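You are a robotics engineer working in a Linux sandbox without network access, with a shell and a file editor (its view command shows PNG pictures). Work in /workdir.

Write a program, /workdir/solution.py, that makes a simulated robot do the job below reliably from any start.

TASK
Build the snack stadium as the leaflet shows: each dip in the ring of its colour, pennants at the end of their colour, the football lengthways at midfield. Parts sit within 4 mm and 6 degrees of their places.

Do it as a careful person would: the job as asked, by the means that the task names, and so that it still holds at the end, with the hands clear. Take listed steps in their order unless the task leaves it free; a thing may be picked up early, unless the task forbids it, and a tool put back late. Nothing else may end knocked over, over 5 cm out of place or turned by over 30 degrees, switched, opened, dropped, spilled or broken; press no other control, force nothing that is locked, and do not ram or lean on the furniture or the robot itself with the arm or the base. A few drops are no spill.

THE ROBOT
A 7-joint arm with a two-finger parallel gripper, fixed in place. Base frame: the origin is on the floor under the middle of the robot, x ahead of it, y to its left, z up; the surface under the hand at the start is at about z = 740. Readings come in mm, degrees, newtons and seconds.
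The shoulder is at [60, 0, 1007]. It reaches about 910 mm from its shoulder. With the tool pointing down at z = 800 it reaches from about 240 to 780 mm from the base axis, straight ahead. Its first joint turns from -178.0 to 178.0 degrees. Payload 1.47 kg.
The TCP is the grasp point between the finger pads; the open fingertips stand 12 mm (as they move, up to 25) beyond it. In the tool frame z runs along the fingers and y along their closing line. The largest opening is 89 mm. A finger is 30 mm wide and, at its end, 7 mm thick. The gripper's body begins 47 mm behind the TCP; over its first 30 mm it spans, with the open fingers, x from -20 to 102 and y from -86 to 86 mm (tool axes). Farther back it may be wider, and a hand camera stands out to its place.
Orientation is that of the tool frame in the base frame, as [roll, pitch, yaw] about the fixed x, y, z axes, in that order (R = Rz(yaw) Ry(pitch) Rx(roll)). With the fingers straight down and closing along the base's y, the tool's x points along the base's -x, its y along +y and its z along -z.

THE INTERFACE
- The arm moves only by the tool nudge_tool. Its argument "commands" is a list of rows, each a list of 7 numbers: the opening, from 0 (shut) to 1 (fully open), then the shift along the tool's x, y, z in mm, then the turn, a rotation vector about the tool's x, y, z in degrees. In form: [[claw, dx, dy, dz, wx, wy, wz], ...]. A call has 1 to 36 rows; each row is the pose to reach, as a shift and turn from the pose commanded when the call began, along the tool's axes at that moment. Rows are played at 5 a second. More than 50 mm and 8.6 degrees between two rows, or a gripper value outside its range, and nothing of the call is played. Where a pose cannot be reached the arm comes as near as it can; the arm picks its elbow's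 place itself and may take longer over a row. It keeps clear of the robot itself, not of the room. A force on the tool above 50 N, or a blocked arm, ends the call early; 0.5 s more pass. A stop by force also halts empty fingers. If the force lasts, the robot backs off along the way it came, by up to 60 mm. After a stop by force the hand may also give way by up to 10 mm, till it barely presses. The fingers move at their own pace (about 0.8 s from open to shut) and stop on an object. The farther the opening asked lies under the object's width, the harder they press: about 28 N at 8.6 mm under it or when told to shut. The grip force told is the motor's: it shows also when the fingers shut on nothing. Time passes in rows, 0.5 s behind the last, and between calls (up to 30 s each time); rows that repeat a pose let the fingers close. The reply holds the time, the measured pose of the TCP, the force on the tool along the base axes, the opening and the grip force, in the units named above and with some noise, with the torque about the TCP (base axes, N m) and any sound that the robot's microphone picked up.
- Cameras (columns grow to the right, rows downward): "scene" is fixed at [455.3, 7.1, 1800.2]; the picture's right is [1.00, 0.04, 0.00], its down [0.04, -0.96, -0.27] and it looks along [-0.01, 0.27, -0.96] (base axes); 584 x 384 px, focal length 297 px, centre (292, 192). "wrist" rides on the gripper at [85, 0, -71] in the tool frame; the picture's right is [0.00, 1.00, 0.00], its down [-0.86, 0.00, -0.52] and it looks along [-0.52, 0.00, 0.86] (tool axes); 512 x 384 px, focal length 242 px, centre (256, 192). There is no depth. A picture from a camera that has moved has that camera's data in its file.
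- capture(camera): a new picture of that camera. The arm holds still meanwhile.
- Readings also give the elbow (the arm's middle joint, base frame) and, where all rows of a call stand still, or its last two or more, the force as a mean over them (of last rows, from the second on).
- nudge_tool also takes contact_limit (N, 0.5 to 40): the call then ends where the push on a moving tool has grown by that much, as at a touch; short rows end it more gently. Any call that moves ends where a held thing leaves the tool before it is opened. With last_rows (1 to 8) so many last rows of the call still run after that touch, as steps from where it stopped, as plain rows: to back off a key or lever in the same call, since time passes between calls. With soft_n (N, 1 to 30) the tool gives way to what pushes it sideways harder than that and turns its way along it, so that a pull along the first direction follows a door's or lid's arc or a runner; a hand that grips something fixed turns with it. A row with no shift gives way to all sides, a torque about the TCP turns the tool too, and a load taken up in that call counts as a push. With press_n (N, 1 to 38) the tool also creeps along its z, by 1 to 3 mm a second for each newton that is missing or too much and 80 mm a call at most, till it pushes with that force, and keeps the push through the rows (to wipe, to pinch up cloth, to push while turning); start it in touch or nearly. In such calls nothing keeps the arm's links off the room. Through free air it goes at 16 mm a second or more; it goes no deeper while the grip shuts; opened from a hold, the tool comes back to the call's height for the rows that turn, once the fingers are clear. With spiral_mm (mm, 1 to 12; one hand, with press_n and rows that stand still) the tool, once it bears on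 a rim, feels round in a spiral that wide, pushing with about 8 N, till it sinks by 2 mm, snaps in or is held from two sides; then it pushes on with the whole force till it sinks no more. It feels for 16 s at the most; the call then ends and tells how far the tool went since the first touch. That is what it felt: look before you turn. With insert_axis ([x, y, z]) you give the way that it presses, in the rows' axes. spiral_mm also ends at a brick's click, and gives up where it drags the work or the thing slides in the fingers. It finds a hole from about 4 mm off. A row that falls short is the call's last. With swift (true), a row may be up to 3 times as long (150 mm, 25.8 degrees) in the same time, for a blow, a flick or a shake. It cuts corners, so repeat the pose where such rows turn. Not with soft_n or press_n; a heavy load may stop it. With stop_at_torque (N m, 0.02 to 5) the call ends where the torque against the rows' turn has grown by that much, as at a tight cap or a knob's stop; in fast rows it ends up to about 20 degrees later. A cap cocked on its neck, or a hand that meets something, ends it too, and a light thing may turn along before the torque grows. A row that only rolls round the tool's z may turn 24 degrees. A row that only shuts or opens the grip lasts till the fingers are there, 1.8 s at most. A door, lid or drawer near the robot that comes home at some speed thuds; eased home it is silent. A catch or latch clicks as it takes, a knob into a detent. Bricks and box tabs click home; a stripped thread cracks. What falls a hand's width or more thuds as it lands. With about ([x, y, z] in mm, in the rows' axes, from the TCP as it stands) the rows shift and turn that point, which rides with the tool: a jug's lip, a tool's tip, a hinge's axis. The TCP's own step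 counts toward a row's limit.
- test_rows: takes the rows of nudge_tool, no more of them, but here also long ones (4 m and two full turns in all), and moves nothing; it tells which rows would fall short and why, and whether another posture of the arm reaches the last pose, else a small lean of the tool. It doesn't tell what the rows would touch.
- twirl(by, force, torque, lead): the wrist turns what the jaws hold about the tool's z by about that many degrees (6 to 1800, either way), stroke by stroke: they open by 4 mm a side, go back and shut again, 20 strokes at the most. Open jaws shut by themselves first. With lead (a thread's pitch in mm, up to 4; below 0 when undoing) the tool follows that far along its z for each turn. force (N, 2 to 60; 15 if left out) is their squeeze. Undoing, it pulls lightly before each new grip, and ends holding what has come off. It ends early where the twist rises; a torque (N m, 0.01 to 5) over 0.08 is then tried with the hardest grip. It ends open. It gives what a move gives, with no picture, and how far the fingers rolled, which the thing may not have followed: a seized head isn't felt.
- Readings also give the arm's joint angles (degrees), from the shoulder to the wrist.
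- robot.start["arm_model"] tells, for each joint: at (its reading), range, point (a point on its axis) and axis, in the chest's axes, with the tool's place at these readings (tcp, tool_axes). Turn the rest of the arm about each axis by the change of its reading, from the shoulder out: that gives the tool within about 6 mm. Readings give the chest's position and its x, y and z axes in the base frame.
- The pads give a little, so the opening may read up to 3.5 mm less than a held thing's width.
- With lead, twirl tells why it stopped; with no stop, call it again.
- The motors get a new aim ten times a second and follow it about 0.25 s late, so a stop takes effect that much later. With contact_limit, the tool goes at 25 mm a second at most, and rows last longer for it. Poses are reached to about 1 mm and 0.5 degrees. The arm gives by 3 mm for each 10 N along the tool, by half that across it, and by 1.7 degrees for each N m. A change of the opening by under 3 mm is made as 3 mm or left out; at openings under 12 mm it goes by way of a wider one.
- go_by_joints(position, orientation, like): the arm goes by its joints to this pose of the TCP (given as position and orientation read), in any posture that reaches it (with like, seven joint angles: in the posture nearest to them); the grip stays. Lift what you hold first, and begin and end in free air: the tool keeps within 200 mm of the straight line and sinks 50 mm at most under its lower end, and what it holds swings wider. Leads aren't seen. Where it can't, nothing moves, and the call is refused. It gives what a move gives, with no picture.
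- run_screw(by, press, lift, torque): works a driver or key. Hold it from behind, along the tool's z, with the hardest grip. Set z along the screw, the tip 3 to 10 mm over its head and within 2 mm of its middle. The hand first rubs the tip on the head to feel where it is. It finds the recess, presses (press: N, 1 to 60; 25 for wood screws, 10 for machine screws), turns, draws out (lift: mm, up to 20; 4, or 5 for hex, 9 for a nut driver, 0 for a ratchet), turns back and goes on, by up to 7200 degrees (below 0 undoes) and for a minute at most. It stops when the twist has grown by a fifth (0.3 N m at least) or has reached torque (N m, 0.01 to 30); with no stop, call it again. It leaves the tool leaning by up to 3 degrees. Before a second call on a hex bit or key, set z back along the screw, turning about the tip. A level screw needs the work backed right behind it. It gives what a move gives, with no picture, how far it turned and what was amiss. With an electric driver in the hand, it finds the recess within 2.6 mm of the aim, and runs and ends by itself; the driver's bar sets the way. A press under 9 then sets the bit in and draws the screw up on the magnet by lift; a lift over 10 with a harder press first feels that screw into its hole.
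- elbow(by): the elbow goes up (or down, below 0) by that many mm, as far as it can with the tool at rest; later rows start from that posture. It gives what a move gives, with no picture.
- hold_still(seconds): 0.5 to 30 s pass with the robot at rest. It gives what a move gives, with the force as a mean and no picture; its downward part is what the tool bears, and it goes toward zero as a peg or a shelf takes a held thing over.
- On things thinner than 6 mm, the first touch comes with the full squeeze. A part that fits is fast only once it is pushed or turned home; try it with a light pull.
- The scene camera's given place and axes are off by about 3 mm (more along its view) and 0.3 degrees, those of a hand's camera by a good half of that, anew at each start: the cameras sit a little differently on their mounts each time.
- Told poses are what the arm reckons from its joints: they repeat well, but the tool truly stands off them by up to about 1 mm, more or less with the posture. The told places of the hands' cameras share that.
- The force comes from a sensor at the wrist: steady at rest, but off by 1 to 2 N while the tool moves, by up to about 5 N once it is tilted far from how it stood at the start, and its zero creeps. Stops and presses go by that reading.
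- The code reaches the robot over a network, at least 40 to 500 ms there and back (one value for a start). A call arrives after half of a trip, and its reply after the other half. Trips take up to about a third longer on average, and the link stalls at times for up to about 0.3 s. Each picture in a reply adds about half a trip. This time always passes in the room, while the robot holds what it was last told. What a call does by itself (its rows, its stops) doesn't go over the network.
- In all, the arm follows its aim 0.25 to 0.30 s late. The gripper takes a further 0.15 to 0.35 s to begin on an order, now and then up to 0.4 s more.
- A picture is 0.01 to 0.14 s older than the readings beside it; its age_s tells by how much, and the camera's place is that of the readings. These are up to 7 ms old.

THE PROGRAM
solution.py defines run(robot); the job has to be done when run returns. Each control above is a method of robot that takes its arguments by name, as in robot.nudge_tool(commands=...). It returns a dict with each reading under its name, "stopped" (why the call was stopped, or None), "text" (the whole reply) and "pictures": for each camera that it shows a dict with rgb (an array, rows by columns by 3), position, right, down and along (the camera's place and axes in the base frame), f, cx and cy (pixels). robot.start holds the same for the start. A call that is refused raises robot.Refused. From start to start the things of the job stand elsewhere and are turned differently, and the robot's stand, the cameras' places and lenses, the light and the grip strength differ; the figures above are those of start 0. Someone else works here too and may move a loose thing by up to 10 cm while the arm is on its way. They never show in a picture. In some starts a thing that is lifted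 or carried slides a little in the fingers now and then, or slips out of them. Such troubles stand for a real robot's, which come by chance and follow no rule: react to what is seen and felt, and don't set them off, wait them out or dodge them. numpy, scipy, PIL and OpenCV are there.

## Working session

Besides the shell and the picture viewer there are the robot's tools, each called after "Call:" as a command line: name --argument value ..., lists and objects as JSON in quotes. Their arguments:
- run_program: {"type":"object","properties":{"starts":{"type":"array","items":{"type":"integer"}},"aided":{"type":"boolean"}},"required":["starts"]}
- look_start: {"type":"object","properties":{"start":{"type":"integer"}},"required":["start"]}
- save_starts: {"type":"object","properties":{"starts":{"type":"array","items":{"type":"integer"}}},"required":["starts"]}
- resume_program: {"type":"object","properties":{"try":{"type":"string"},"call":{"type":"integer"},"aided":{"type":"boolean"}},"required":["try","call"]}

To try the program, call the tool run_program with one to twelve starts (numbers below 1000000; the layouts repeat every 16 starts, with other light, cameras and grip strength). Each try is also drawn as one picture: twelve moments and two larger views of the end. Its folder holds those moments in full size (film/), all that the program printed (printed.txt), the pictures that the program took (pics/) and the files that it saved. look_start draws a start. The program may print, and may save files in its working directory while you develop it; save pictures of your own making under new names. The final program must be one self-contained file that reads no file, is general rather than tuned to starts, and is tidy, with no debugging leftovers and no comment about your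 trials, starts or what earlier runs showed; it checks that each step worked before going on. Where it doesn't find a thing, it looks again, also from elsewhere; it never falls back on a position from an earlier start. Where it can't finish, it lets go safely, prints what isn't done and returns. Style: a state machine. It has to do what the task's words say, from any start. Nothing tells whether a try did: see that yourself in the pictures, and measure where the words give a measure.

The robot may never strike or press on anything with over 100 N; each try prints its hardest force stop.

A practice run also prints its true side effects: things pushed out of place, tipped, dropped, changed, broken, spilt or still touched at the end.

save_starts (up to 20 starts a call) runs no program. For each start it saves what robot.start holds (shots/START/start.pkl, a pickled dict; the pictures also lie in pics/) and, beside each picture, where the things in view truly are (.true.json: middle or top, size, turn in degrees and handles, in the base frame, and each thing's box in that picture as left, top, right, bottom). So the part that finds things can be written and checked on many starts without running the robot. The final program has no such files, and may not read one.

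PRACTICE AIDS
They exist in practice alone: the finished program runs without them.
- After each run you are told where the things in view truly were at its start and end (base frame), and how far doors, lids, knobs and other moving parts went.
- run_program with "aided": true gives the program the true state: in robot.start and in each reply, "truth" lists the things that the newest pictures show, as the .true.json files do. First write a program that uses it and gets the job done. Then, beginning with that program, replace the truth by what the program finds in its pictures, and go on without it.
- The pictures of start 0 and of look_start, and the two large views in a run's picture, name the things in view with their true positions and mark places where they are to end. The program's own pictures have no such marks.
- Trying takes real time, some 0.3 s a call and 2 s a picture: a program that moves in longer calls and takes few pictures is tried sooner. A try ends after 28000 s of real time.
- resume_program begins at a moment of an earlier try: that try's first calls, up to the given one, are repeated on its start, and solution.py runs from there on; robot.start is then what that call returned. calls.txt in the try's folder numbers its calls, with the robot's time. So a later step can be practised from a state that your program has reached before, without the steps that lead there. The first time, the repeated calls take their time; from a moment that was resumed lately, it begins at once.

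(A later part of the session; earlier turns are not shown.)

View /workdir/tmp/o.png

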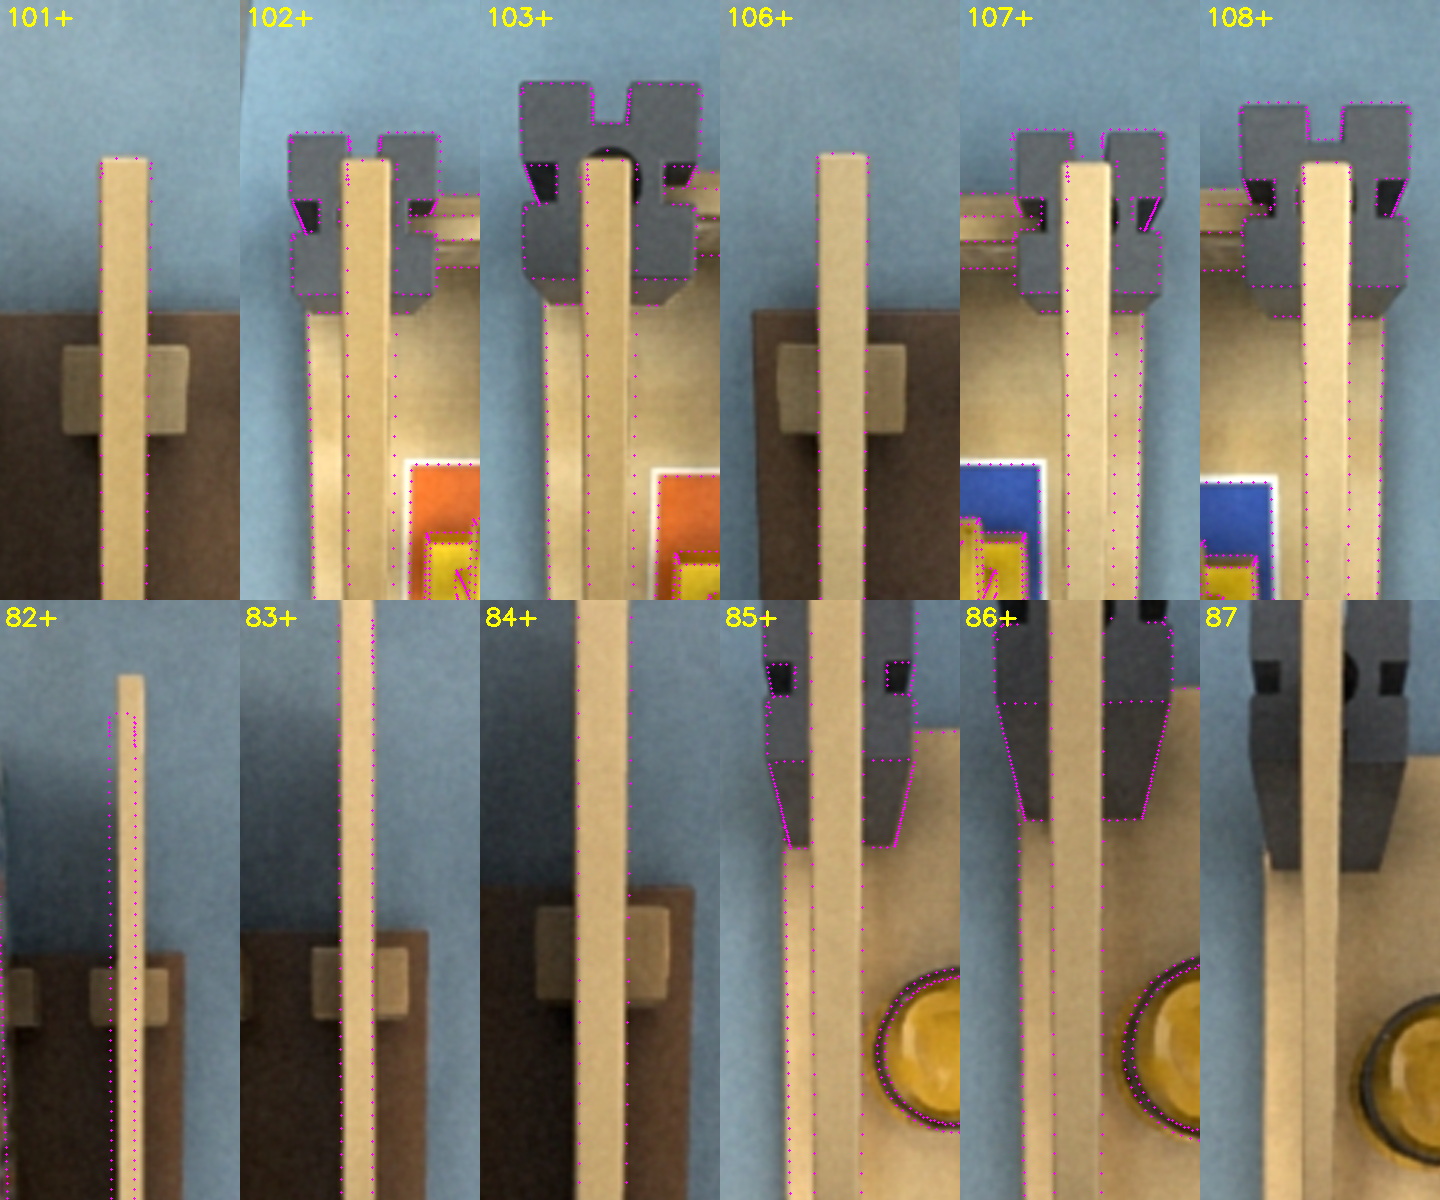

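```bash
cd /workdir; wc -l src/*; cat src/_head.py src/a_geometry.py src/b_shapes.py src/c_vision.py
```

```text
   11 src/_head.py
   64 src/a_geometry.py
  286 src/b_shapes.py
  258 src/c_vision.py
   84 src/d_parts.py
  138 src/e_world.py
  128 src/f_arm.py
   61 src/g_plan.py
  457 src/h_job.py
 1487 total
"""Builds the snack stadium of the leaflet."""

from dataclasses import dataclass, field
from enum import Enum, auto
from functools import cached_property, lru_cache

import cv2
import numpy as np
from scipy.optimize import least_squares
from scipy.spatial import ConvexHull
from scipy.spatial.transform import Rotation
# ---------------------------------------------------------------- geometry

UP = np.array([0.0, 0.0, 1.0])
inv = np.linalg.inv
norm = np.linalg.norm


def pose(position=(0, 0, 0), rotation=np.eye(3)):
    T = np.eye(4)
    T[:3, :3], T[:3, 3] = rotation, position
    return T


def shift(x, y, z):
    return pose((x, y, z))


def turn(axis, degrees):
    return pose(rotation=Rotation.from_euler(axis, degrees, degrees=True).as_matrix())


def flat(x, y, z, yaw):
    return shift(x, y, z) @ turn("z", yaw)


def twist(step):
    """The pose of six numbers: a shift in mm and a rotation vector in degrees."""
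    return pose(step[:3], Rotation.from_rotvec(step[3:], degrees=True).as_matrix())


def untwist(T):
    return np.r_[T[:3, 3], Rotation.from_matrix(T[:3, :3]).as_rotvec(degrees=True)]


def apply(T, points):
    return np.asarray(points, float) @ T[:3, :3].T + T[:3, 3]


def unit(v):
    return v / np.maximum(norm(v, axis=-1, keepdims=True), 1e-9)


def wrap(degrees):
    return (degrees + 180) % 360 - 180


def bearing(v):
    return np.degrees(np.arctan2(v[1], v[0]))


def swing(a, b):
    """The smallest turn that takes direction a to direction b."""
    axis = np.cross(a, b)
    return twist(np.r_[0, 0, 0, unit(axis) * np.degrees(np.arctan2(norm(axis), a @ b))])


def about(point, T):
    return shift(*point) @ T @ shift(*-np.asarray(point, float))


def gap(A, B):
    """Distance in mm and angle in degrees between two poses."""
    step = untwist(inv(A) @ B)
    return norm(step[:3]), norm(step[3:])
# ---------------------------------------------------------------- shapes

def rectangle(hx, hy, z, x=0, y=0):
    return np.array([(x + a * hx, y + b * hy, z) for a, b in ((1, 1), (-1, 1), (-1, -1), (1, -1))], float)


def circle(r, z, x=0, y=0, n=16):
    a = np.arange(n) * 2 * np.pi / n
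    return np.c_[x + r * np.cos(a), y + r * np.sin(a), np.full(n, z)]


def lattice(*axes):
    return np.stack(np.meshgrid(*axes, indexing="ij"), -1).reshape(-1, len(axes)).astype(float)


def span(low, high, step):
    return np.linspace(low, high, int(np.ceil((high - low) / step)) + 1)


class Shape:
    """A rigid thing in its own frame: edges to look for, convex solids, and spots of known paint."""

    def __init__(self, spacing=2.5):
        self.spacing = spacing
        self.points = self.directions = self.corners = np.zeros((0, 3))
        self.lathes, self.fillings, self.solids, self.spots = [], [], [], []

    def edges(self, points, directions):
        self.points = np.r_[self.points, points]
        self.directions = np.r_[self.directions, unit(np.broadcast_to(directions, points.shape))]

    def line(self, a, b):
        length = norm(b - a)
        rim = min(2.0, 0.3 * length)
        self.edges(a + unit(b - a) * span(rim, length - rim, self.spacing)[:, None], b - a)

    def loop(self, corners):
        for a, b in zip(corners, np.roll(corners, -1, 0)):
            self.line(a, b)

    def ring(self, r, z, x=0, y=0):
        points = circle(r, z, x, y, max(12, int(6.3 * r / self.spacing)))
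        self.edges(points, np.cross(UP, points - (x, y, z)))

    def solid(self, *corners):
        corners = np.concatenate(corners)
        self.solids.append((corners, np.unique(ConvexHull(corners).equations.round(4), axis=0)))
        self.corners = np.r_[self.corners, corners]

    def cage(self, a, b):
        self.loop(a)
        self.loop(b)
        for p, q in zip(a, b):
            self.line(p, q)

    def box(self, hx, hy, z0, z1, x=0, y=0, edges=True):
        ends = rectangle(hx, hy, z0, x, y), rectangle(hx, hy, z1, x, y)
        self.solid(*ends)
        if edges:
            self.cage(*ends)

    def lathe(self, radii, heights, frame=np.eye(4)):
        """A convex body of revolution about the frame's z; its edges depend on the viewpoint."""
        z = span(heights[0], heights[-1], self.spacing)
        r = np.interp(z, heights, radii)
        self.lathes.append((frame, (r[1:] + r[:-1]) / 2, (z[1:] + z[:-1]) / 2, np.diff(r) / np.diff(z)))
        self.solid(*(apply(frame, circle(0.97 * a, b, n=12)) for a, b in list(zip(radii, heights))))

    def filling(self, r, z, brim):
        """The edge of what fills a cup, which shows only against the far wall."""
        self.fillings.append((circle(r, z, n=int(6.3 * r / self.spacing)), r, brim))

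    def paint(self, name, xs, ys, zs, weight=1.0):
        """Spots that show this paint, or with a negative weight spots that must not."""
        self.spots.append((name, lattice(xs, ys, zs), weight))

    @cached_property
    def middle(self):
        return shift(0, 0, self.corners[:, 2].max() / 2)

    @cached_property
    def skin(self):
        """Points all over the solids' faces."""
        points = []
        for corners, _ in self.solids:
            for a, b, c in corners[ConvexHull(corners).simplices]:
                n = int(max(norm(b - a), norm(c - a), norm(c - b)) / 6) + 1
                u, v = lattice(range(n + 1), range(n + 1)).T / n
                points.append((a + np.outer(u, b - a) + np.outer(v, c - a))[u + v < 1.001])
        points = np.concatenate(points)
        return points[np.unique(np.round(points / 3), axis=0, return_index=True)[1]]

    def depth(self, points):
        """How deep each point lies inside the solids; below 0 outside."""
        return np.max([-(points @ planes[:, :3].T + planes[:, 3]).max(1) for _, planes in self.solids], 0)

    def outline(self, eye):
        """Edge points and their directions for an eye given in the thing's frame."""
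        points, directions = [self.points], [self.directions]
        for frame, r, z, slope in self.lathes:
            e = apply(inv(frame), eye)
            cosine = (r + slope * (e[2] - z)) / max(np.hypot(e[0], e[1]), 1e-6)
            keep = abs(cosine) < 1
            for side in (1, -1):
                a = np.arctan2(e[1], e[0]) + side * np.arccos(cosine[keep])
                p = np.c_[r[keep] * np.cos(a), r[keep] * np.sin(a), z[keep]]
                points.append(apply(frame, p))
                directions.append(unit(np.cross(np.c_[np.cos(a), np.sin(a), -slope[keep]], e - p)) @ frame[:3, :3].T)
        for edge, r, brim in self.fillings:
            seen = edge + (eye - edge) * (brim - edge[0, 2]) / max(eye[2] - edge[0, 2], 10)
            keep = norm(seen[:, :2], axis=1) < r
            points.append(seen[keep])
            directions.append(unit(np.cross(UP, edge[keep])))
        return np.concatenate(points), np.concatenate(directions)


DECK = 12.0
RINGS = {"red": (-62, 74), "green": (62, 74), "yellow": (-62, -74), "white": (62, -74)}
CORNERS = [(-150, 110), (150, 110), (150, -110), (-150, -110)]
GOAL_PEGS = [(-113, 0), (113, 0)]
TOWER_HEIGHT, WALL_HEIGHT = 75.0, 58.0


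def board_shape():
    s = Shape(4)
    s.box(169.4, 129.5, 0, DECK - 0.3, edges=False)
    s.loop(rectangle(169.4, 129.5, DECK - 0.3))
    s.loop(rectangle(132.5, 39.4, DECK + 0.55))
    for colour, (x, y) in RINGS.items():
        s.solid(circle(27.5, DECK, x, y), circle(27.5, DECK + 6, x, y))
        s.paint(colour, span(x - 12, x + 12, 8), span(y - 12, y + 12, 8), [DECK], 0.5)
    for places, half, top, height in ((CORNERS, 6.05, 4.25, 30.3), (GOAL_PEGS, 5.05, 3.2, 12.4)):
        for x, y in places:
            foot, neck, head = (rectangle(w, w, DECK + z, x, y) for w, z in ((half, 0), (half, height - 3.2), (top, height)))
            s.solid(foot, neck, head)
            s.cage(foot, neck)
    s.paint("grass", span(-83, 83, 18.5), span(-30, 30, 10), [DECK])
    s.paint("blue", [-125, -100], span(-30, 30, 6), [DECK])
    s.paint("orange", [125, 100], span(-30, 30, 6), [DECK])
    s.paint("wood", span(-120, 120, 10), [-116, 116], [DECK])
    return s


def dip_shape(colour):
    s = Shape()
    s.lathe([22.2, 23.6], [2, 30])
    s.solid(circle(24.6, 31), circle(24.6, 35.4))
    s.ring(21.25, 0.8)
    s.ring(25, 35.5)
    s.ring(22.65, 35.5)
    s.filling(22.35, 32.9, 35.5)
    s.paint(colour, span(-12, 12, 4), span(-12, 12, 4), [35.5])
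    return s


def goal_shape():
    s = Shape()
    s.box(13.9, 13.9, 0, 17)
    s.box(4.4, 4.4, 17, 60)
    s.box(5.9, 31.9, 60, 70)
    for y in (-29.25, 29.25):
        s.lathe([2.9, 2.9], [70, 103.2], shift(0, y, 0))
        s.ring(2.9, 103.2, 0, y)
    s.paint("yellow", [-3, 0, 3], span(-28, 28, 3), [70])
    s.paint("yellow", [-11, 11], span(-11, 11, 3), [17], 0.5)
    return s


def football_shape():
    s = Shape()
    t = np.sin(np.linspace(-1.4, 1.4, 11))
    s.lathe(21.7 * (1 - abs(t) ** 2.23) ** 0.73, 35.45 * t, shift(0, 0, 17.9) @ turn("y", 90))
    s.paint("brown", span(-16, 16, 4), [-14, -11, 11, 14], [30], 0.6)
    s.paint("brown", [-27, -24, 24, 27], [-3, 0, 3], [28], 0.4)
    return s


def tower_shape():
    def section(half, slot, z):
        side = [(half, -half, z), (half, -slot, z), (11, -slot, z), (11, slot, z), (half, slot, z)]
        return np.concatenate([apply(turn("z", a), side) for a in (0, 90, 180, 270)])

    s = Shape()
    s.loop(section(17.35, 3.5, 0))
    s.loop(section(17.95, 3.5, TOWER_HEIGHT))
    for foot, top in zip(section(17.7, 3.9, 0), section(17.7, 3.9, TOWER_HEIGHT)):
        s.line(foot, top)
    s.ring(6.3, TOWER_HEIGHT)
    s.box(10.95, 10.95, 0.3, TOWER_HEIGHT, edges=False)
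    for x, y in lattice([-10.63, 10.63], [-10.63, 10.63]):
        s.box(6.67, 6.67, 0.3, TOWER_HEIGHT, x, y, edges=False)
    s.paint("slate", [-15, -11, -8, 8, 11, 15], [-15, -11, -8, 8, 11, 15], [TOWER_HEIGHT])
    return s


def wall_shape(half):
    s = Shape()
    s.box(half, 3, 0.3, WALL_HEIGHT - 0.3)
    s.paint("wood", span(3 - half, half - 3, 2), [0], [WALL_HEIGHT])
    s.paint("wood", np.r_[span(-half - 20, -half - 3, 2), span(half + 3, half + 20, 2)], [0], [WALL_HEIGHT], -0.5)
    return s


def scoreboard_shape():
    s = Shape()
    section = np.array([(0, 10.7, 0), (0, 10.7, 54), (0, -10.7, 54), (0, -10.7, 0),
                        (0, -3.6, 0), (0, -3.6, 13.6), (0, 3.6, 13.6), (0, 3.6, 0)])
    s.cage(section - (44.6, 0, 0), section + (44.6, 0, 0))
    s.box(44.6, 10.7, 13.6, 54, edges=False)
    for y in (-7.15, 7.15):
        s.box(44.6, 3.55, 0, 13.6, 0, y, edges=False)
    s.paint("black", span(-40, 40, 4), span(-7, 7, 3.5), [54])
    return s


def pennant_shape(colour):
    """The flag points along x."""
    s = Shape(2)
    s.lathe([5.85, 5.85], [1, 54.6])
    s.lathe([6.05, 6.05], [54.6, 86.9])
    for r, z in ((5.85, 0.5), (6.05, 54.6), (6.05, 86.9), (4.2, 89.6)):
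        s.ring(r, z)
    s.solid(circle(5.8, 86.9, n=8), circle(4.2, 89.6, n=8))
    flag = np.array([(6, 0, 56.3), (48.8, 0, 70.2), (6, 0, 84.7)])
    s.solid(flag + (0, 1, 0), flag - (0, 1, 0))
    for y in (-1, 1):
        s.line(flag[0] + (0, y, 0), flag[1] + (0, y, 0))
        s.line(flag[1] + (0, y, 0), flag[2] + (0, y, 0))
    s.paint("wood", [-2, 0, 2], [-2, 0, 2], [89])
    s.paint(colour, span(8, 40, 2), [0], [70])
    s.paint(colour, span(8, 20, 2), [0], [64], 0.5)
    s.paint(colour, span(8, 20, 2), [0], [77], 0.5)
    return s


def holder_shape():
    s = Shape(4)
    s.box(82, 22, 0, 28)
    s.paint("wood", span(-76, 76, 6), [-16, -10, 10, 16], [28])
    s.paint("wood", span(-76, 76, 6), [-34, 34], [28], -0.3)
    s.paint("wood", [-94, 94], span(-16, 16, 4), [28], -0.3)
    return s


def leaflet_shape():
    s = Shape(8)
    sheet = apply(turn("x", 60), rectangle(210, 148.5, 0, 0, 148.5))
    s.loop(sheet)
    s.solid(sheet, sheet[:2] * (1, 1, 0))
    for up in span(15, 280, 45):
        s.paint("paper", span(-195, 195, 15), [up * 0.5], [up * 0.866])
    for up in span(15, 280, 90):
        s.paint("paper", [-235, 235], [up * 0.5], [up * 0.866], -0.5)
    s.paint("paper", span(-195, 195, 15), [-15], [0], -2)
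    return s


def fingertip(opening):
    """How far the fingertips stand beyond the TCP."""
    return np.sqrt(3025 - (opening / 2 - 9) ** 2) - 29.9


def fingers_shape(opening):
    """Fingers and their links in the tool frame."""
    s = Shape(5)
    tip, pad = fingertip(opening), opening / 2
    elbow = np.interp(opening, [12, 89], [58, 86]), np.interp(opening, [12, 50, 89], [-42, -50, -68])
    for side in (1, -1):
        def level(half, y0, y1, z):
            return rectangle(half, (y1 - y0) / 2, z, 0, side * (y0 + y1) / 2)
        s.solid(level(15, pad, pad + 7, tip), level(15, pad, pad + 7, tip - 13))
        s.solid(level(15, pad, pad + 13, tip - 13), level(15, pad, pad + 13, tip - 40))
        s.solid(level(15, pad + 2, pad + 13, tip - 40), level(15, pad + 2, pad + 33, tip - 58), level(15, pad + 2, pad + 33, tip - 68))
        s.solid(level(8, pad + 20, pad + 33, tip - 56), level(8, 30, elbow[0], elbow[1] + 4), level(8, 30, elbow[0], elbow[1] - 15))
    return s


@lru_cache(None)
def hand_shape(opening):
    """Fingers, body, wrist and camera in the tool frame."""
    s = fingers_shape(opening)
    s.box(21, 50, -78, -47, edges=False)
    s.box(47, 50, -150, -78, -9, edges=False)
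    s.box(48, 48, -200, -150, edges=False)
    s.box(17, 14, -98, -65, 91, edges=False)
    return s
# ---------------------------------------------------------------- vision

PAINTS = {"red": (138, 52, 44), "green": (122, 141, 62), "yellow": (193, 150, 43), "white": (208, 202, 191),
          "grass": (57, 116, 61), "blue": (50, 78, 147), "orange": (205, 101, 41), "wood": (193, 166, 121),
          "brown": (100, 58, 38), "slate": (87, 89, 89), "black": (57, 55, 54), "paper": (172, 170, 158)}
QUARTER = np.array([[0, 1], [-1, 0]])


def tint(rgb):
    """Two ratios of colour, which light and shade hardly change, and the brightness."""
    r, g, b = np.log(np.moveaxis(np.asarray(rgb, np.float32), -1, 0).clip(0) + 15)
    return r - g, b - g, (r + g + b) / 3


def likeness(tints, paint):
    red, blue, light = tint(PAINTS[paint])
    widths = 0.07 + 0.2 * abs(red), 0.07 + 0.3 * abs(blue), 0.45
    return np.exp(-0.5 * sum(((a - b) / w) ** 2 for a, b, w in zip(tints, (red, blue, light), widths)))


class Picture:
    """A picture with its camera's pose; one from the wrist also knows where the hand was."""

    def __init__(self, shot, mount=np.eye(4), tool=None, opening=None):
        axes = Rotation.from_matrix(np.c_[shot["right"], shot["down"], shot["along"]]).as_matrix()
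        self.camera = pose(shot["position"], axes) @ mount
        self.lens = np.array([[shot["f"], 0, shot["cx"] - 0.5], [0, shot["f"], shot["cy"] - 0.5], [0, 0, 1]])
        self.image = cv2.GaussianBlur(np.asarray(shot["rgb"], np.float32), (0, 0), 0.6)
        self.tool = tool
        self.fingers = [] if tool is None else [(fingers_shape(round(opening)), tool)]
        self.clear = np.zeros(self.image.shape[:2], np.float32)
        self.clear[2:-2, 2:-2] = 1
        for shape, at in self.fingers:
            for corners, _ in shape.solids:
                cv2.fillConvexPoly(self.clear, cv2.convexHull(self.project(apply(at, corners)).round().astype(np.int32)), 0)
            self.clear[366:] = 0
        self.clear = cv2.erode(self.clear, np.ones((5, 5)))

    @property
    def eye(self):
        return self.camera[:3, 3]

    def project(self, points):
        q = apply(inv(self.camera), points) @ self.lens.T
        return q[..., :2] / np.maximum(q[..., 2:], 1.0)

    def inside(self, uv):
        return (uv > 4).all(-1) & (uv[..., 0] < self.image.shape[1] - 5) & (uv[..., 1] < (364 if self.fingers else 379))

    def plan_view(self, source, corner, cell, size, z):
        """Source, laid onto a level grid at height z; columns run along x and rows along y."""
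        grid = np.array([[cell, 0, corner[0]], [0, cell, corner[1]], [0, 0, z], [0, 0, 1]])
        return cv2.warpPerspective(source, self.lens @ inv(self.camera)[:3] @ grid, tuple(size),
                                   flags=cv2.INTER_LINEAR | cv2.WARP_INVERSE_MAP)


def sample(image, uv):
    uv = uv.astype(np.float32)
    return cv2.remap(image, uv[..., 0], uv[..., 1], cv2.INTER_CUBIC, borderMode=cv2.BORDER_REPLICATE)


def hidden(points, eye, bodies, margin):
    """Which points lie behind the solids of the bodies, each grown by margin."""
    result = np.zeros(len(points), bool)
    for shape, at in bodies:
        p, e = apply(inv(at), points), apply(inv(at), eye)
        low, high = shape.corners.min(0), shape.corners.max(0)
        middle = (low + high) / 2 - e
        near = np.flatnonzero(norm(np.cross(unit(p - e), middle), axis=1) < norm(high - low) / 2 + 3)
        for _, planes in shape.solids if len(near) else ():
            a = p[near] @ planes[:, :3].T + planes[:, 3] - margin
            b = e @ planes[:, :3].T + planes[:, 3] - margin
            t = a / np.where(a == b, 1e-9, a - b)
            result[near] |= np.where(a > b, t, 0).max(1).clip(0) < np.where(a <= b, t, 1).min(1).clip(None, 1)
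    return result


def visible_edges(shape, at, picture, others):
    """The thing's edge points that the picture can show: in space, in the picture, and their normals there."""
    points, directions = shape.outline(apply(inv(at), picture.eye))
    points, directions = apply(at, points), directions @ at[:3, :3].T
    uv = picture.project(points)
    along = picture.project(points + 0.1 * directions) - uv
    keep = picture.inside(uv) & (norm(along, axis=1) * norm(points - picture.eye, axis=1) > 0.02 * picture.lens[0, 0])
    keep[keep] = ~hidden(points[keep], picture.eye, [(shape, at)], -0.2)
    keep[keep] = ~hidden(points[keep] + 3 * unit(picture.eye - points[keep]), picture.eye, others + picture.fingers, 0.7)
    return points[keep], uv[keep], unit(along[keep]) @ QUARTER


def nearest_edges(picture, uv, normals, reach):
    """Offset along each normal to the likeliest edge within reach, and that edge's strength."""
    steps = np.arange(-reach - 1, reach + 1.01, 0.5)
    across = uv[:, None] + normals[:, None] * steps[:, None]
    along = (normals @ QUARTER)[:, None]
    profile = sum(sample(picture.image, across + k * along) for k in (-1, 0, 1)) / 3
    slope = norm(profile[:, 2:] - profile[:, :-2], axis=2)
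    peaks = (slope[:, 1:-1] >= slope[:, 2:]) & (slope[:, 1:-1] > slope[:, :-2])
    rank = peaks * np.sqrt(slope[:, 1:-1]) * np.exp(-0.7 * (steps[2:-2] / reach) ** 2)
    best, rows = rank.argmax(1) + 1, np.arange(len(uv))
    a, b, c = (slope[rows, best + k] for k in (-1, 0, 1))
    return steps[best + 1] + 0.25 * (a - c) / np.minimum(a - 2 * b + c, -1e-6), b * peaks.any(1)


@lru_cache(None)
def scatter(x=0, y=0, z=0, pitch=0, yaw=0):
    """A grid of small moves that reaches this far (mm, degrees) each way."""
    steps = [span(-far, far, step) if far else [0] for far, step in ((x, 1), (y, 1), (z, 1), (0, 1), (pitch, 2), (yaw, 2))]
    return np.array([twist(step) for step in lattice(*steps)])


def seek(shape, start, pictures, moves, others=()):
    """Of the start moved by each of the moves (base frame), the pose whose edges lie best on the pictures'."""
    scores = np.zeros(len(moves))
    for picture in pictures:
        points, _, normals = visible_edges(shape, start, picture, list(others))
        if len(points) >= 25:
            chosen = slice(None, None, len(points) // 150 + 1)
            uv = picture.project(points[chosen] @ moves[:, :3, :3].transpose(0, 2, 1) + moves[:, None, :3, 3])
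            across, along = (norm(sample(picture.image, uv + d) - sample(picture.image, uv - d), axis=2)
                             for d in (normals[chosen], normals[chosen] @ QUARTER))
            scores += ((across - along).clip(0) / (across + 15)).mean(1)
    poses = moves @ start
    return poses[np.argmax(scores - 0.001 * norm(poses[:, :3, 3] - start[:3, 3], axis=1))]


@dataclass
class Fit:
    at: np.ndarray
    support: float = 0.0
    count: int = 0


def fit(shape, start, pictures, spread, others=(), frame=None, reaches=(4, 3, 2, 1.5, 1.5), prior=None):
    """Draw the thing's edges onto those in the pictures.

    Spread tells how far (mm and degrees, along and about the frame's axes) it may be from the prior pose.
    """
    prior = start if prior is None else prior
    frame = prior if frame is None else frame
    stiffness = np.diag(1 / np.square(spread))
    result = Fit(start)
    for reach in reaches:
        rows, offsets, strengths = [], [], []
        for picture in pictures:
            points, uv, normals = visible_edges(shape, result.at, picture, list(others))
            if len(points) == 0:
                continue
            offset, strength = nearest_edges(picture, uv, normals, reach)
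            pull = np.stack([((picture.project(points + 0.01 * axis) - uv) * normals).sum(1) * 100 for axis in frame[:3, :3].T], 1)
            rows.append(np.c_[pull, np.radians(np.cross(apply(inv(frame), points), pull))])
            offsets.append(offset)
            strengths.append(strength)
        if sum(map(len, rows)) < 8:
            return Fit(start)
        J, offset, strength = map(np.concatenate, (rows, offsets, strengths))
        so_far = untwist(inv(frame) @ result.at @ inv(prior) @ frame)
        trust = np.clip((strength - 2) / 12, 0, 1)
        step = np.zeros(6)
        for _ in range(6):
            weight = trust / (1 + ((offset - J @ step) / (0.3 * reach)) ** 2) ** 2 / reach ** 2 * 2
            information = J.T @ (J * weight[:, None])
            step = np.linalg.solve(information + stiffness, J.T @ (weight * offset) - stiffness @ so_far)
        good = (abs(offset - J @ step) < 0.7) * np.clip((strength - 2) / 6, 0, 1)
        result = Fit(frame @ twist(step) @ inv(frame) @ result.at, good.mean(), len(good))
    return result


def calibrate(pictures, fits):
    """How the wrist camera sits off its told place, from views of one thing out of different directions."""
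    def misfit(x):
        mount, thing = twist(x[:6]), fits[0].at @ twist(x[6:])
        terms = [x[:6] / [1.5, 1.5, 1.5, 0.15, 0.15, 0.15]]
        for picture, seen in zip(pictures, fits):
            error = untwist(inv(thing) @ picture.camera @ mount @ inv(picture.camera) @ seen.at)
            terms.append(error / [0.3, 0.3, 0.3, 0.07, 0.07, 0.05])
        return np.concatenate(terms)

    best = least_squares(misfit, np.zeros(12), loss="soft_l1", f_scale=2).x
    return twist(best[:6]), fits[0].at @ twist(best[6:])


def paint_match(shape, at, pictures, others=()):
    """How well the thing's painted spots show their paints, from 0 to 1."""
    total = weights = 0.0
    for paint, spots, weight in shape.spots:
        points, seen = apply(at, spots), []
        for picture in pictures:
            uv = picture.project(points)
            shown = picture.inside(uv) & ~hidden(points + UP, picture.eye, list(others) + picture.fingers, 0.5)
            if shown.any():
                seen.extend(likeness(tint(sample(picture.image, uv[None, shown])), paint)[0])
        if seen:
            total, weights = total + weight * np.mean(seen), weights + max(weight, 0)
    return total / max(weights, 0.1)


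class Sweep:
    """Several pictures laid onto level grids: whatever lies at a grid's height looks the same in all of them."""

    def __init__(self, pictures, middle, half, cell):
        self.pictures, self.cell = pictures, cell
        self.corner = np.asarray(middle[:2]) - half
        self.size = np.full(2, int(2 * half / cell) + 1)
        self.levels = {}

    def level(self, z):
        """Edge directions as doubled angles (two maps), and the pictures' tints with their weights."""
        if z not in self.levels:
            edges, tints, total = 0, [], np.float32(0.2)
            for picture in self.pictures:
                weight = picture.plan_view(picture.clear, self.corner, self.cell, self.size, z)
                fine = picture.plan_view(picture.image, self.corner - self.cell / 4, self.cell / 2, 2 * self.size, z)
                gx, gy = (cv2.Sobel(fine, -1, *order, scale=0.25) for order in ((1, 0), (0, 1)))
                tensor = np.dstack([(gx * gx - gy * gy).sum(2), 2 * (gx * gy).sum(2), (gx * gx + gy * gy).sum(2)])
                tensor = cv2.GaussianBlur(cv2.resize(tensor, tuple(self.size), interpolation=cv2.INTER_AREA), (3, 3), 0.6)
                edges = edges + tensor[..., :2] * (weight / (tensor[..., 2] + 150))[..., None]
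                tints.append((cv2.resize(fine, tuple(self.size), interpolation=cv2.INTER_AREA).astype(np.uint8), weight))
                total = total + weight
            self.levels[z] = edges / total[..., None], tints, total
        return self.levels[z]

    def painted(self, paint, z):
        _, tints, total = self.level(z)
        return sum(likeness(tint(rgb), paint) * weight for rgb, weight in tints) / total

    def correlate(self, source, points, weights):
        cells = np.round(points[:, :2] / self.cell).astype(int)
        radius = abs(cells).max()
        kernel = np.zeros((2 * radius + 1,) * 2, np.float32)
        np.add.at(kernel, (cells[:, 1] + radius, cells[:, 0] + radius), weights)
        return cv2.filter2D(source.astype(np.float32), -1, kernel, borderType=cv2.BORDER_CONSTANT)

    def candidates(self, shape, rest, period, most):
        """The likeliest poses of a thing that lies as in rest, but anywhere and turned by up to period degrees."""
        points, directions = shape.outline(apply(inv(rest), rest[:3, 3] + 1e4 * UP))
        points, directions = apply(rest, points), directions @ rest[:3, :3].T
        eyes = circle(300, rest[2, 3] + 600, n=5)
        keep = (abs(directions[:, 2]) < 0.3) & (sum(~hidden(points, eye, [(shape, rest)], -1.5) for eye in eyes) >= 4)
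        points, doubled = points[keep], 2 * np.arctan2(directions[keep, 1], directions[keep, 0]) + np.pi
        heights = 3 * np.round(points[:, 2] / 3)
        levels, counts = np.unique(heights, return_counts=True)
        levels = levels[counts > 0.25 * counts.max()]
        paints = [(self.painted(paint, 3 * round(apply(rest, spots)[:, 2].mean() / 3)), apply(rest, spots), weight)
                  for paint, spots, weight in shape.spots]
        size = norm(points[:, :2], axis=1).max()
        yaws = span(0, period, np.degrees(2.5 * self.cell / size))[:-1] if period else [0]
        scores = []
        for yaw in yaws:
            turned, angles = apply(turn("z", yaw), points), doubled + 2 * np.radians(yaw)
            edge = sum(self.correlate(self.level(z)[0][..., k], turned[heights == z], wave(angles[heights == z]) / np.isin(heights, levels).sum())
                       for z in levels for k, wave in enumerate((np.cos, np.sin)))
            colour = sum(self.correlate(source, apply(turn("z", yaw), spots), weight / len(spots)) for source, spots, weight in paints)
            scores.append(edge.clip(0) * colour.clip(0) / sum(max(weight, 0) for *_, weight in paints))
        best, which = np.max(scores, 0), np.argmax(scores, 0)
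        rows, columns = np.nonzero((best == cv2.dilate(best, np.ones((9, 9)))) & (best > 0.01))
        order = np.argsort(-best[rows, columns])[:most]
        return [(best[r, c], flat(*self.corner + self.cell * np.array([c, r]), 0, yaws[which[r, c]]) @ rest)
                for r, c in zip(rows[order], columns[order])]
```

```bash
cd /workdir; cat src/d_parts.py src/e_world.py
```

```text
# ---------------------------------------------------------------- parts and their places

FLIP = turn("x", 180)
PADS = (0, 0, 12)


@dataclass(eq=False)
class Grip:
    tool: np.ndarray
    width: float
    cost: float


def grips(width, heights, tilts, yaws=(0,), xs=(0,), cost=0.0):
    """Grips from above, the preferred values first. Tilt raises the camera's side about the closing line."""
    return [Grip(turn("z", yaw) @ shift(x, 0, height) @ FLIP @ about(PADS, turn("y", tilt)), width,
                 cost + 0.7 * i + 0.6 * j + 0.3 * k + 1.5 * n)
            for i, height in enumerate(heights) for j, tilt in enumerate(tilts)
            for k, x in enumerate(xs) for n, yaw in enumerate(yaws)]


@dataclass(eq=False)
class Kind:
    name: str
    shape: Shape
    period: int                 # it looks the same after this turn; 0 for a round thing
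    cell: float = 2             # the grid on which it is searched
    stands: float = 0           # height of its foot over the table as it is supplied
    grips: list = field(default_factory=list)
    entry: float = 0            # how far over its seat it first meets what takes it
    squeeze: float = 12         # how far under its width the jaws are asked to shut
    press: float = 6            # the push that counts as a touch
    wobble: tuple = (0.15, 0.3)  # how freely it turns between the pads, about the tool's x and z

    @property
    def turns(self):
        return [turn("z", angle) for angle in range(0, 360, self.period or 15)]


TILTS = (0, 10, 20, 28, 35, 42, -10, -20)
BOARD = Kind("board", board_shape(), 360, cell=8)
LEAFLET = Kind("leaflet", leaflet_shape(), 360, cell=8)
HOLDER = Kind("pennant holder", holder_shape(), 180, cell=3)
DIPS = {colour: Kind(colour + " dip", dip_shape(colour), 0, grips=grips(50, (35, 39), (0, 10, 20, 30, -10)),
                     entry=6, squeeze=5, press=4, wobble=(2, 0.1)) for colour in RINGS}
GOAL = Kind("goal post", goal_shape(), 180, entry=12.4,
            grips=grips(12, (72, 78), TILTS, yaws=(90,)) + grips(64, (80, 88), TILTS, cost=5))
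FOOTBALL = Kind("football", football_shape(), 180, grips=grips(43.4, (29, 32), (0, 10, 20, 30, -10)),
                entry=1, squeeze=5.4, press=3, wobble=(2, 2))
TOWER = Kind("tower", tower_shape(), 90, grips=grips(36, (66, 73), TILTS), entry=30.3)
LONG_WALL = Kind("long wall", wall_shape(137.6), 180, cell=3, stands=8, entry=TOWER_HEIGHT,
                 grips=grips(6, (54, 58, 62, 66), (22, 15, 30, 5), xs=(20, 12)))
SHORT_WALL = Kind("short wall", wall_shape(97.6), 180, cell=3, stands=8, entry=TOWER_HEIGHT,
                  grips=grips(6, (54, 58, 62, 65), (8, 15, 0, 25), xs=(15, 20, 26)))
SCOREBOARD = Kind("scoreboard", scoreboard_shape(), 180, grips=grips(22, (50, 56), TILTS), entry=14)
PENNANTS = {colour: Kind(colour + " pennant", pennant_shape(colour), 360, stands=6, entry=23, wobble=(0.15, 4),
                         grips=grips(12.2, (79, 85), TILTS, yaws=(0, 180))) for colour in ("blue", "orange")}
WALLS = (LONG_WALL, SHORT_WALL)


@dataclass(eq=False)
class Slot:
    step: int
    kind: Kind
    seat: np.ndarray
    attempts: int = 0

    def __str__(self):
        return "the {} at ({:.0f}, {:.0f}) on the board".format(self.kind.name, *self.seat[:2, 3])


def leaflet_steps():
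    """Every part's seat on the board, whose x runs from the blue end to the orange one, in the leaflet's order."""
    slots = [Slot(2, DIPS[colour], shift(x, y, DECK + 0.5)) for colour, (x, y) in RINGS.items()]
    slots += [Slot(3, GOAL, shift(x, y, DECK + 0.5)) for x, y in GOAL_PEGS]
    slots += [Slot(4, FOOTBALL, shift(0, 0, DECK + 0.5))]
    slots += [Slot(5, TOWER, shift(x, y, DECK)) for x, y in CORNERS]
    slots += [Slot(6, LONG_WALL, shift(0, y, DECK)) for y in (110, -110)]
    slots += [Slot(6, SHORT_WALL, flat(x, 0, DECK, 90)) for x in (150, -150)]
    slots += [Slot(7, SCOREBOARD, shift(0, 110, DECK + WALL_HEIGHT - SCOREBOARD.entry))]
    for x, y in CORNERS:
        kind = PENNANTS["orange" if x > 0 else "blue"]
        slots.append(Slot(8, kind, flat(x, y, DECK + TOWER_HEIGHT - kind.entry, 0 if x > 0 else 180)))
    return slots
# ---------------------------------------------------------------- what stands where

NOMINAL_TABLE = 740.0
ON_TABLE = (4, 4, 0.6, 0.15, 0.15, 5)


class Thing:
    """One thing. Its pose is kept relative to the board once it stands on it, and is None while it is lost."""

    def __init__(self, kind):
        self.kind, self.shape = kind, kind.shape
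        self.base = self.local = self.last_seen = self.slot = None

    @property
    def at(self):
        return self.local if self.base is None or self.local is None else self.base.last_seen @ self.local

    def put(self, at, base=None):
        self.base, self.last_seen = base, at
        self.local = at if base is None else inv(base.last_seen) @ at

    def lose(self):
        self.last_seen = self.last_seen if self.local is None else self.at
        self.base = self.local = self.slot = None


class Terrain:
    """The height of everything on the table, grown by each of three margins."""

    CELL, HALF, MARGINS = 2, 800, (2, 6, 14)

    def __init__(self, bodies, middle, floor):
        self.corner = middle[:2] - self.HALF
        heights = np.full((2 * self.HALF // self.CELL,) * 2, floor, np.float32)
        for shape, at in bodies:
            for corners, planes in shape.solids:
                cells = self.cells(apply(at, corners))
                grid = lattice(*(range(low, high + 1) for low, high in zip(cells.min(0), cells.max(0))))
                planes = planes @ inv(at)
                slack = 1.0 - (grid * self.CELL + self.corner) @ planes[:, :2].T - planes[:, 3]
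                rising = planes[:, 2] > -1e-3
                top = (slack[:, rising] / planes[rising, 2].clip(1e-3)).min(1)
                foot = (slack[:, ~rising] / planes[~rising, 2]).max(1, initial=-1e9)
                keep = top > np.maximum(foot, floor)
                np.maximum.at(heights, tuple(grid[keep].astype(int).T), top[keep] - 1.0)
        self.maps = [cv2.dilate(heights, cv2.getStructuringElement(cv2.MORPH_ELLIPSE, (margin + 1,) * 2)) + margin
                     for margin in self.MARGINS]

    def cells(self, points):
        return np.round((points[:, :2] - self.corner) / self.CELL).astype(int).clip(0, 2 * self.HALF // self.CELL - 1)

    def rise(self, points):
        """How far the points would have to rise to keep each margin."""
        i, j = self.cells(points).T
        return [(heights[i, j] - points[:, 2]).max() for heights in self.maps]


class World:
    def __init__(self, slots, middle):
        self.middle, self.ground = middle, shift(*middle)
        self.board = Thing(BOARD)
        kinds = sorted((slot.kind for slot in slots), key=lambda kind: -np.ptp(kind.shape.corners, axis=0).max())
        self.things = [self.board, Thing(LEAFLET), Thing(HOLDER)] + [Thing(kind) for kind in kinds]

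    @property
    def table(self):
        return self.ground[2, 3]

    def level(self, T, height=0.0):
        """The pose, set upright at this height over the table."""
        T = inv(self.ground) @ T
        return self.ground @ flat(T[0, 3], T[1, 3], height, bearing(T[:3, 0]))

    def bodies(self, *without):
        return [(thing.shape, thing.at) for thing in self.things if thing.at is not None and thing not in without]

    def terrain(self, *without):
        return Terrain(self.bodies(*without), self.middle, self.table)

    def lost(self):
        return [thing for thing in self.things if thing.at is None]

    def overlaps(self, shape, at):
        points = apply(at, shape.skin[::3])
        return any((other.depth(apply(inv(there), points)) > -2).mean() > 0.35 for other, there in self.bodies())

    def measure(self, thing, start, pictures, spread=ON_TABLE, reaches=(5, 3, 2, 1.5, 1.5), prior=None):
        """Fit the thing in the pictures; returns the fit and how well its paint matches there."""
        others = self.bodies(thing)
        found = fit(thing.shape, start, pictures, spread, others, reaches=reaches, prior=prior)
        if found.support < 0.75 and found.count >= 25 and 2 <= spread[0] <= 5:
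            moves = start @ scatter(x=2 * spread[0], y=2 * spread[1], yaw=4 * bool(thing.kind.period)) @ inv(start)
            start = seek(thing.shape, start if prior is None else prior, pictures, moves, others)
            found = max(found, fit(thing.shape, start, pictures, spread, others, reaches=(2.5, 1.5, 1.5)), key=lambda f: f.support)
        return found, paint_match(thing.shape, found.at, pictures, others)

    def find(self, things, pictures, middle, half):
        """Search the pictures for these lost things, within a square around middle."""
        sweeps = {}
        for kind in dict.fromkeys(thing.kind for thing in things):
            wanted = [thing for thing in things if thing.kind is kind]
            sweep = sweeps.setdefault(kind.cell, Sweep(pictures, middle, half, kind.cell))
            rest = shift(0, 0, self.table + kind.stands)
            spread = ON_TABLE if kind.cell < 4 else (16, 16, 3, 0.6, 0.6, 20)
            ranked = []
            for score, start in sweep.candidates(kind.shape, rest, kind.period, 2 * len(wanted) + 4):
                if self.overlaps(kind.shape, start):
                    continue
                start = self.level(start, kind.stands)
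                if kind in PENNANTS.values():
                    start = max((start @ turn("z", yaw) for yaw in range(0, 360, 10)),
                                key=lambda T: paint_match(kind.shape, T, pictures))
                found, paint = self.measure(wanted[0], start, pictures, spread, (kind.cell + 2, 4, 3, 2, 1.5))
                if found.support > 0.4 and paint > 0.35:
                    ranked.append((score * found.support * paint, found.at))
            for _, at in sorted(ranked, key=lambda entry: -entry[0]):
                if wanted and not self.overlaps(kind.shape, at):
                    wanted.pop().put(self.level(at, kind.stands))

    def anchor(self, picture):
        """Correct the picture's camera pose by where the board shows in it."""
        found, _ = self.measure(self.board, self.board.at, [picture], (2, 2, 2, 0.3, 0.3, 0.5))
        if found.support > 0.5:
            picture.camera = self.board.at @ inv(found.at) @ picture.camera

    def confirm(self, thing, pictures):
        """Refresh where the thing stands. False where the pictures show that it is gone, None where they can't tell."""
        if thing.base is not None:
            found, paint = self.measure(thing, thing.at, pictures, (0.6, 0.6, 0.3, 0.2, 0.2, 1.5), (2.5, 1.5, 1.5))
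        else:
            height = min((0, thing.kind.stands), key=lambda z: abs(self.table + z - thing.at[2, 3]))
            found, paint = self.measure(thing, thing.at, pictures, prior=self.level(thing.at, height))
        if found.count < 25:
            return None
        if found.support < 0.4:
            return False if found.support < 0.25 or paint < 0.3 else None
        thing.put(found.at, thing.base)
        return True
```

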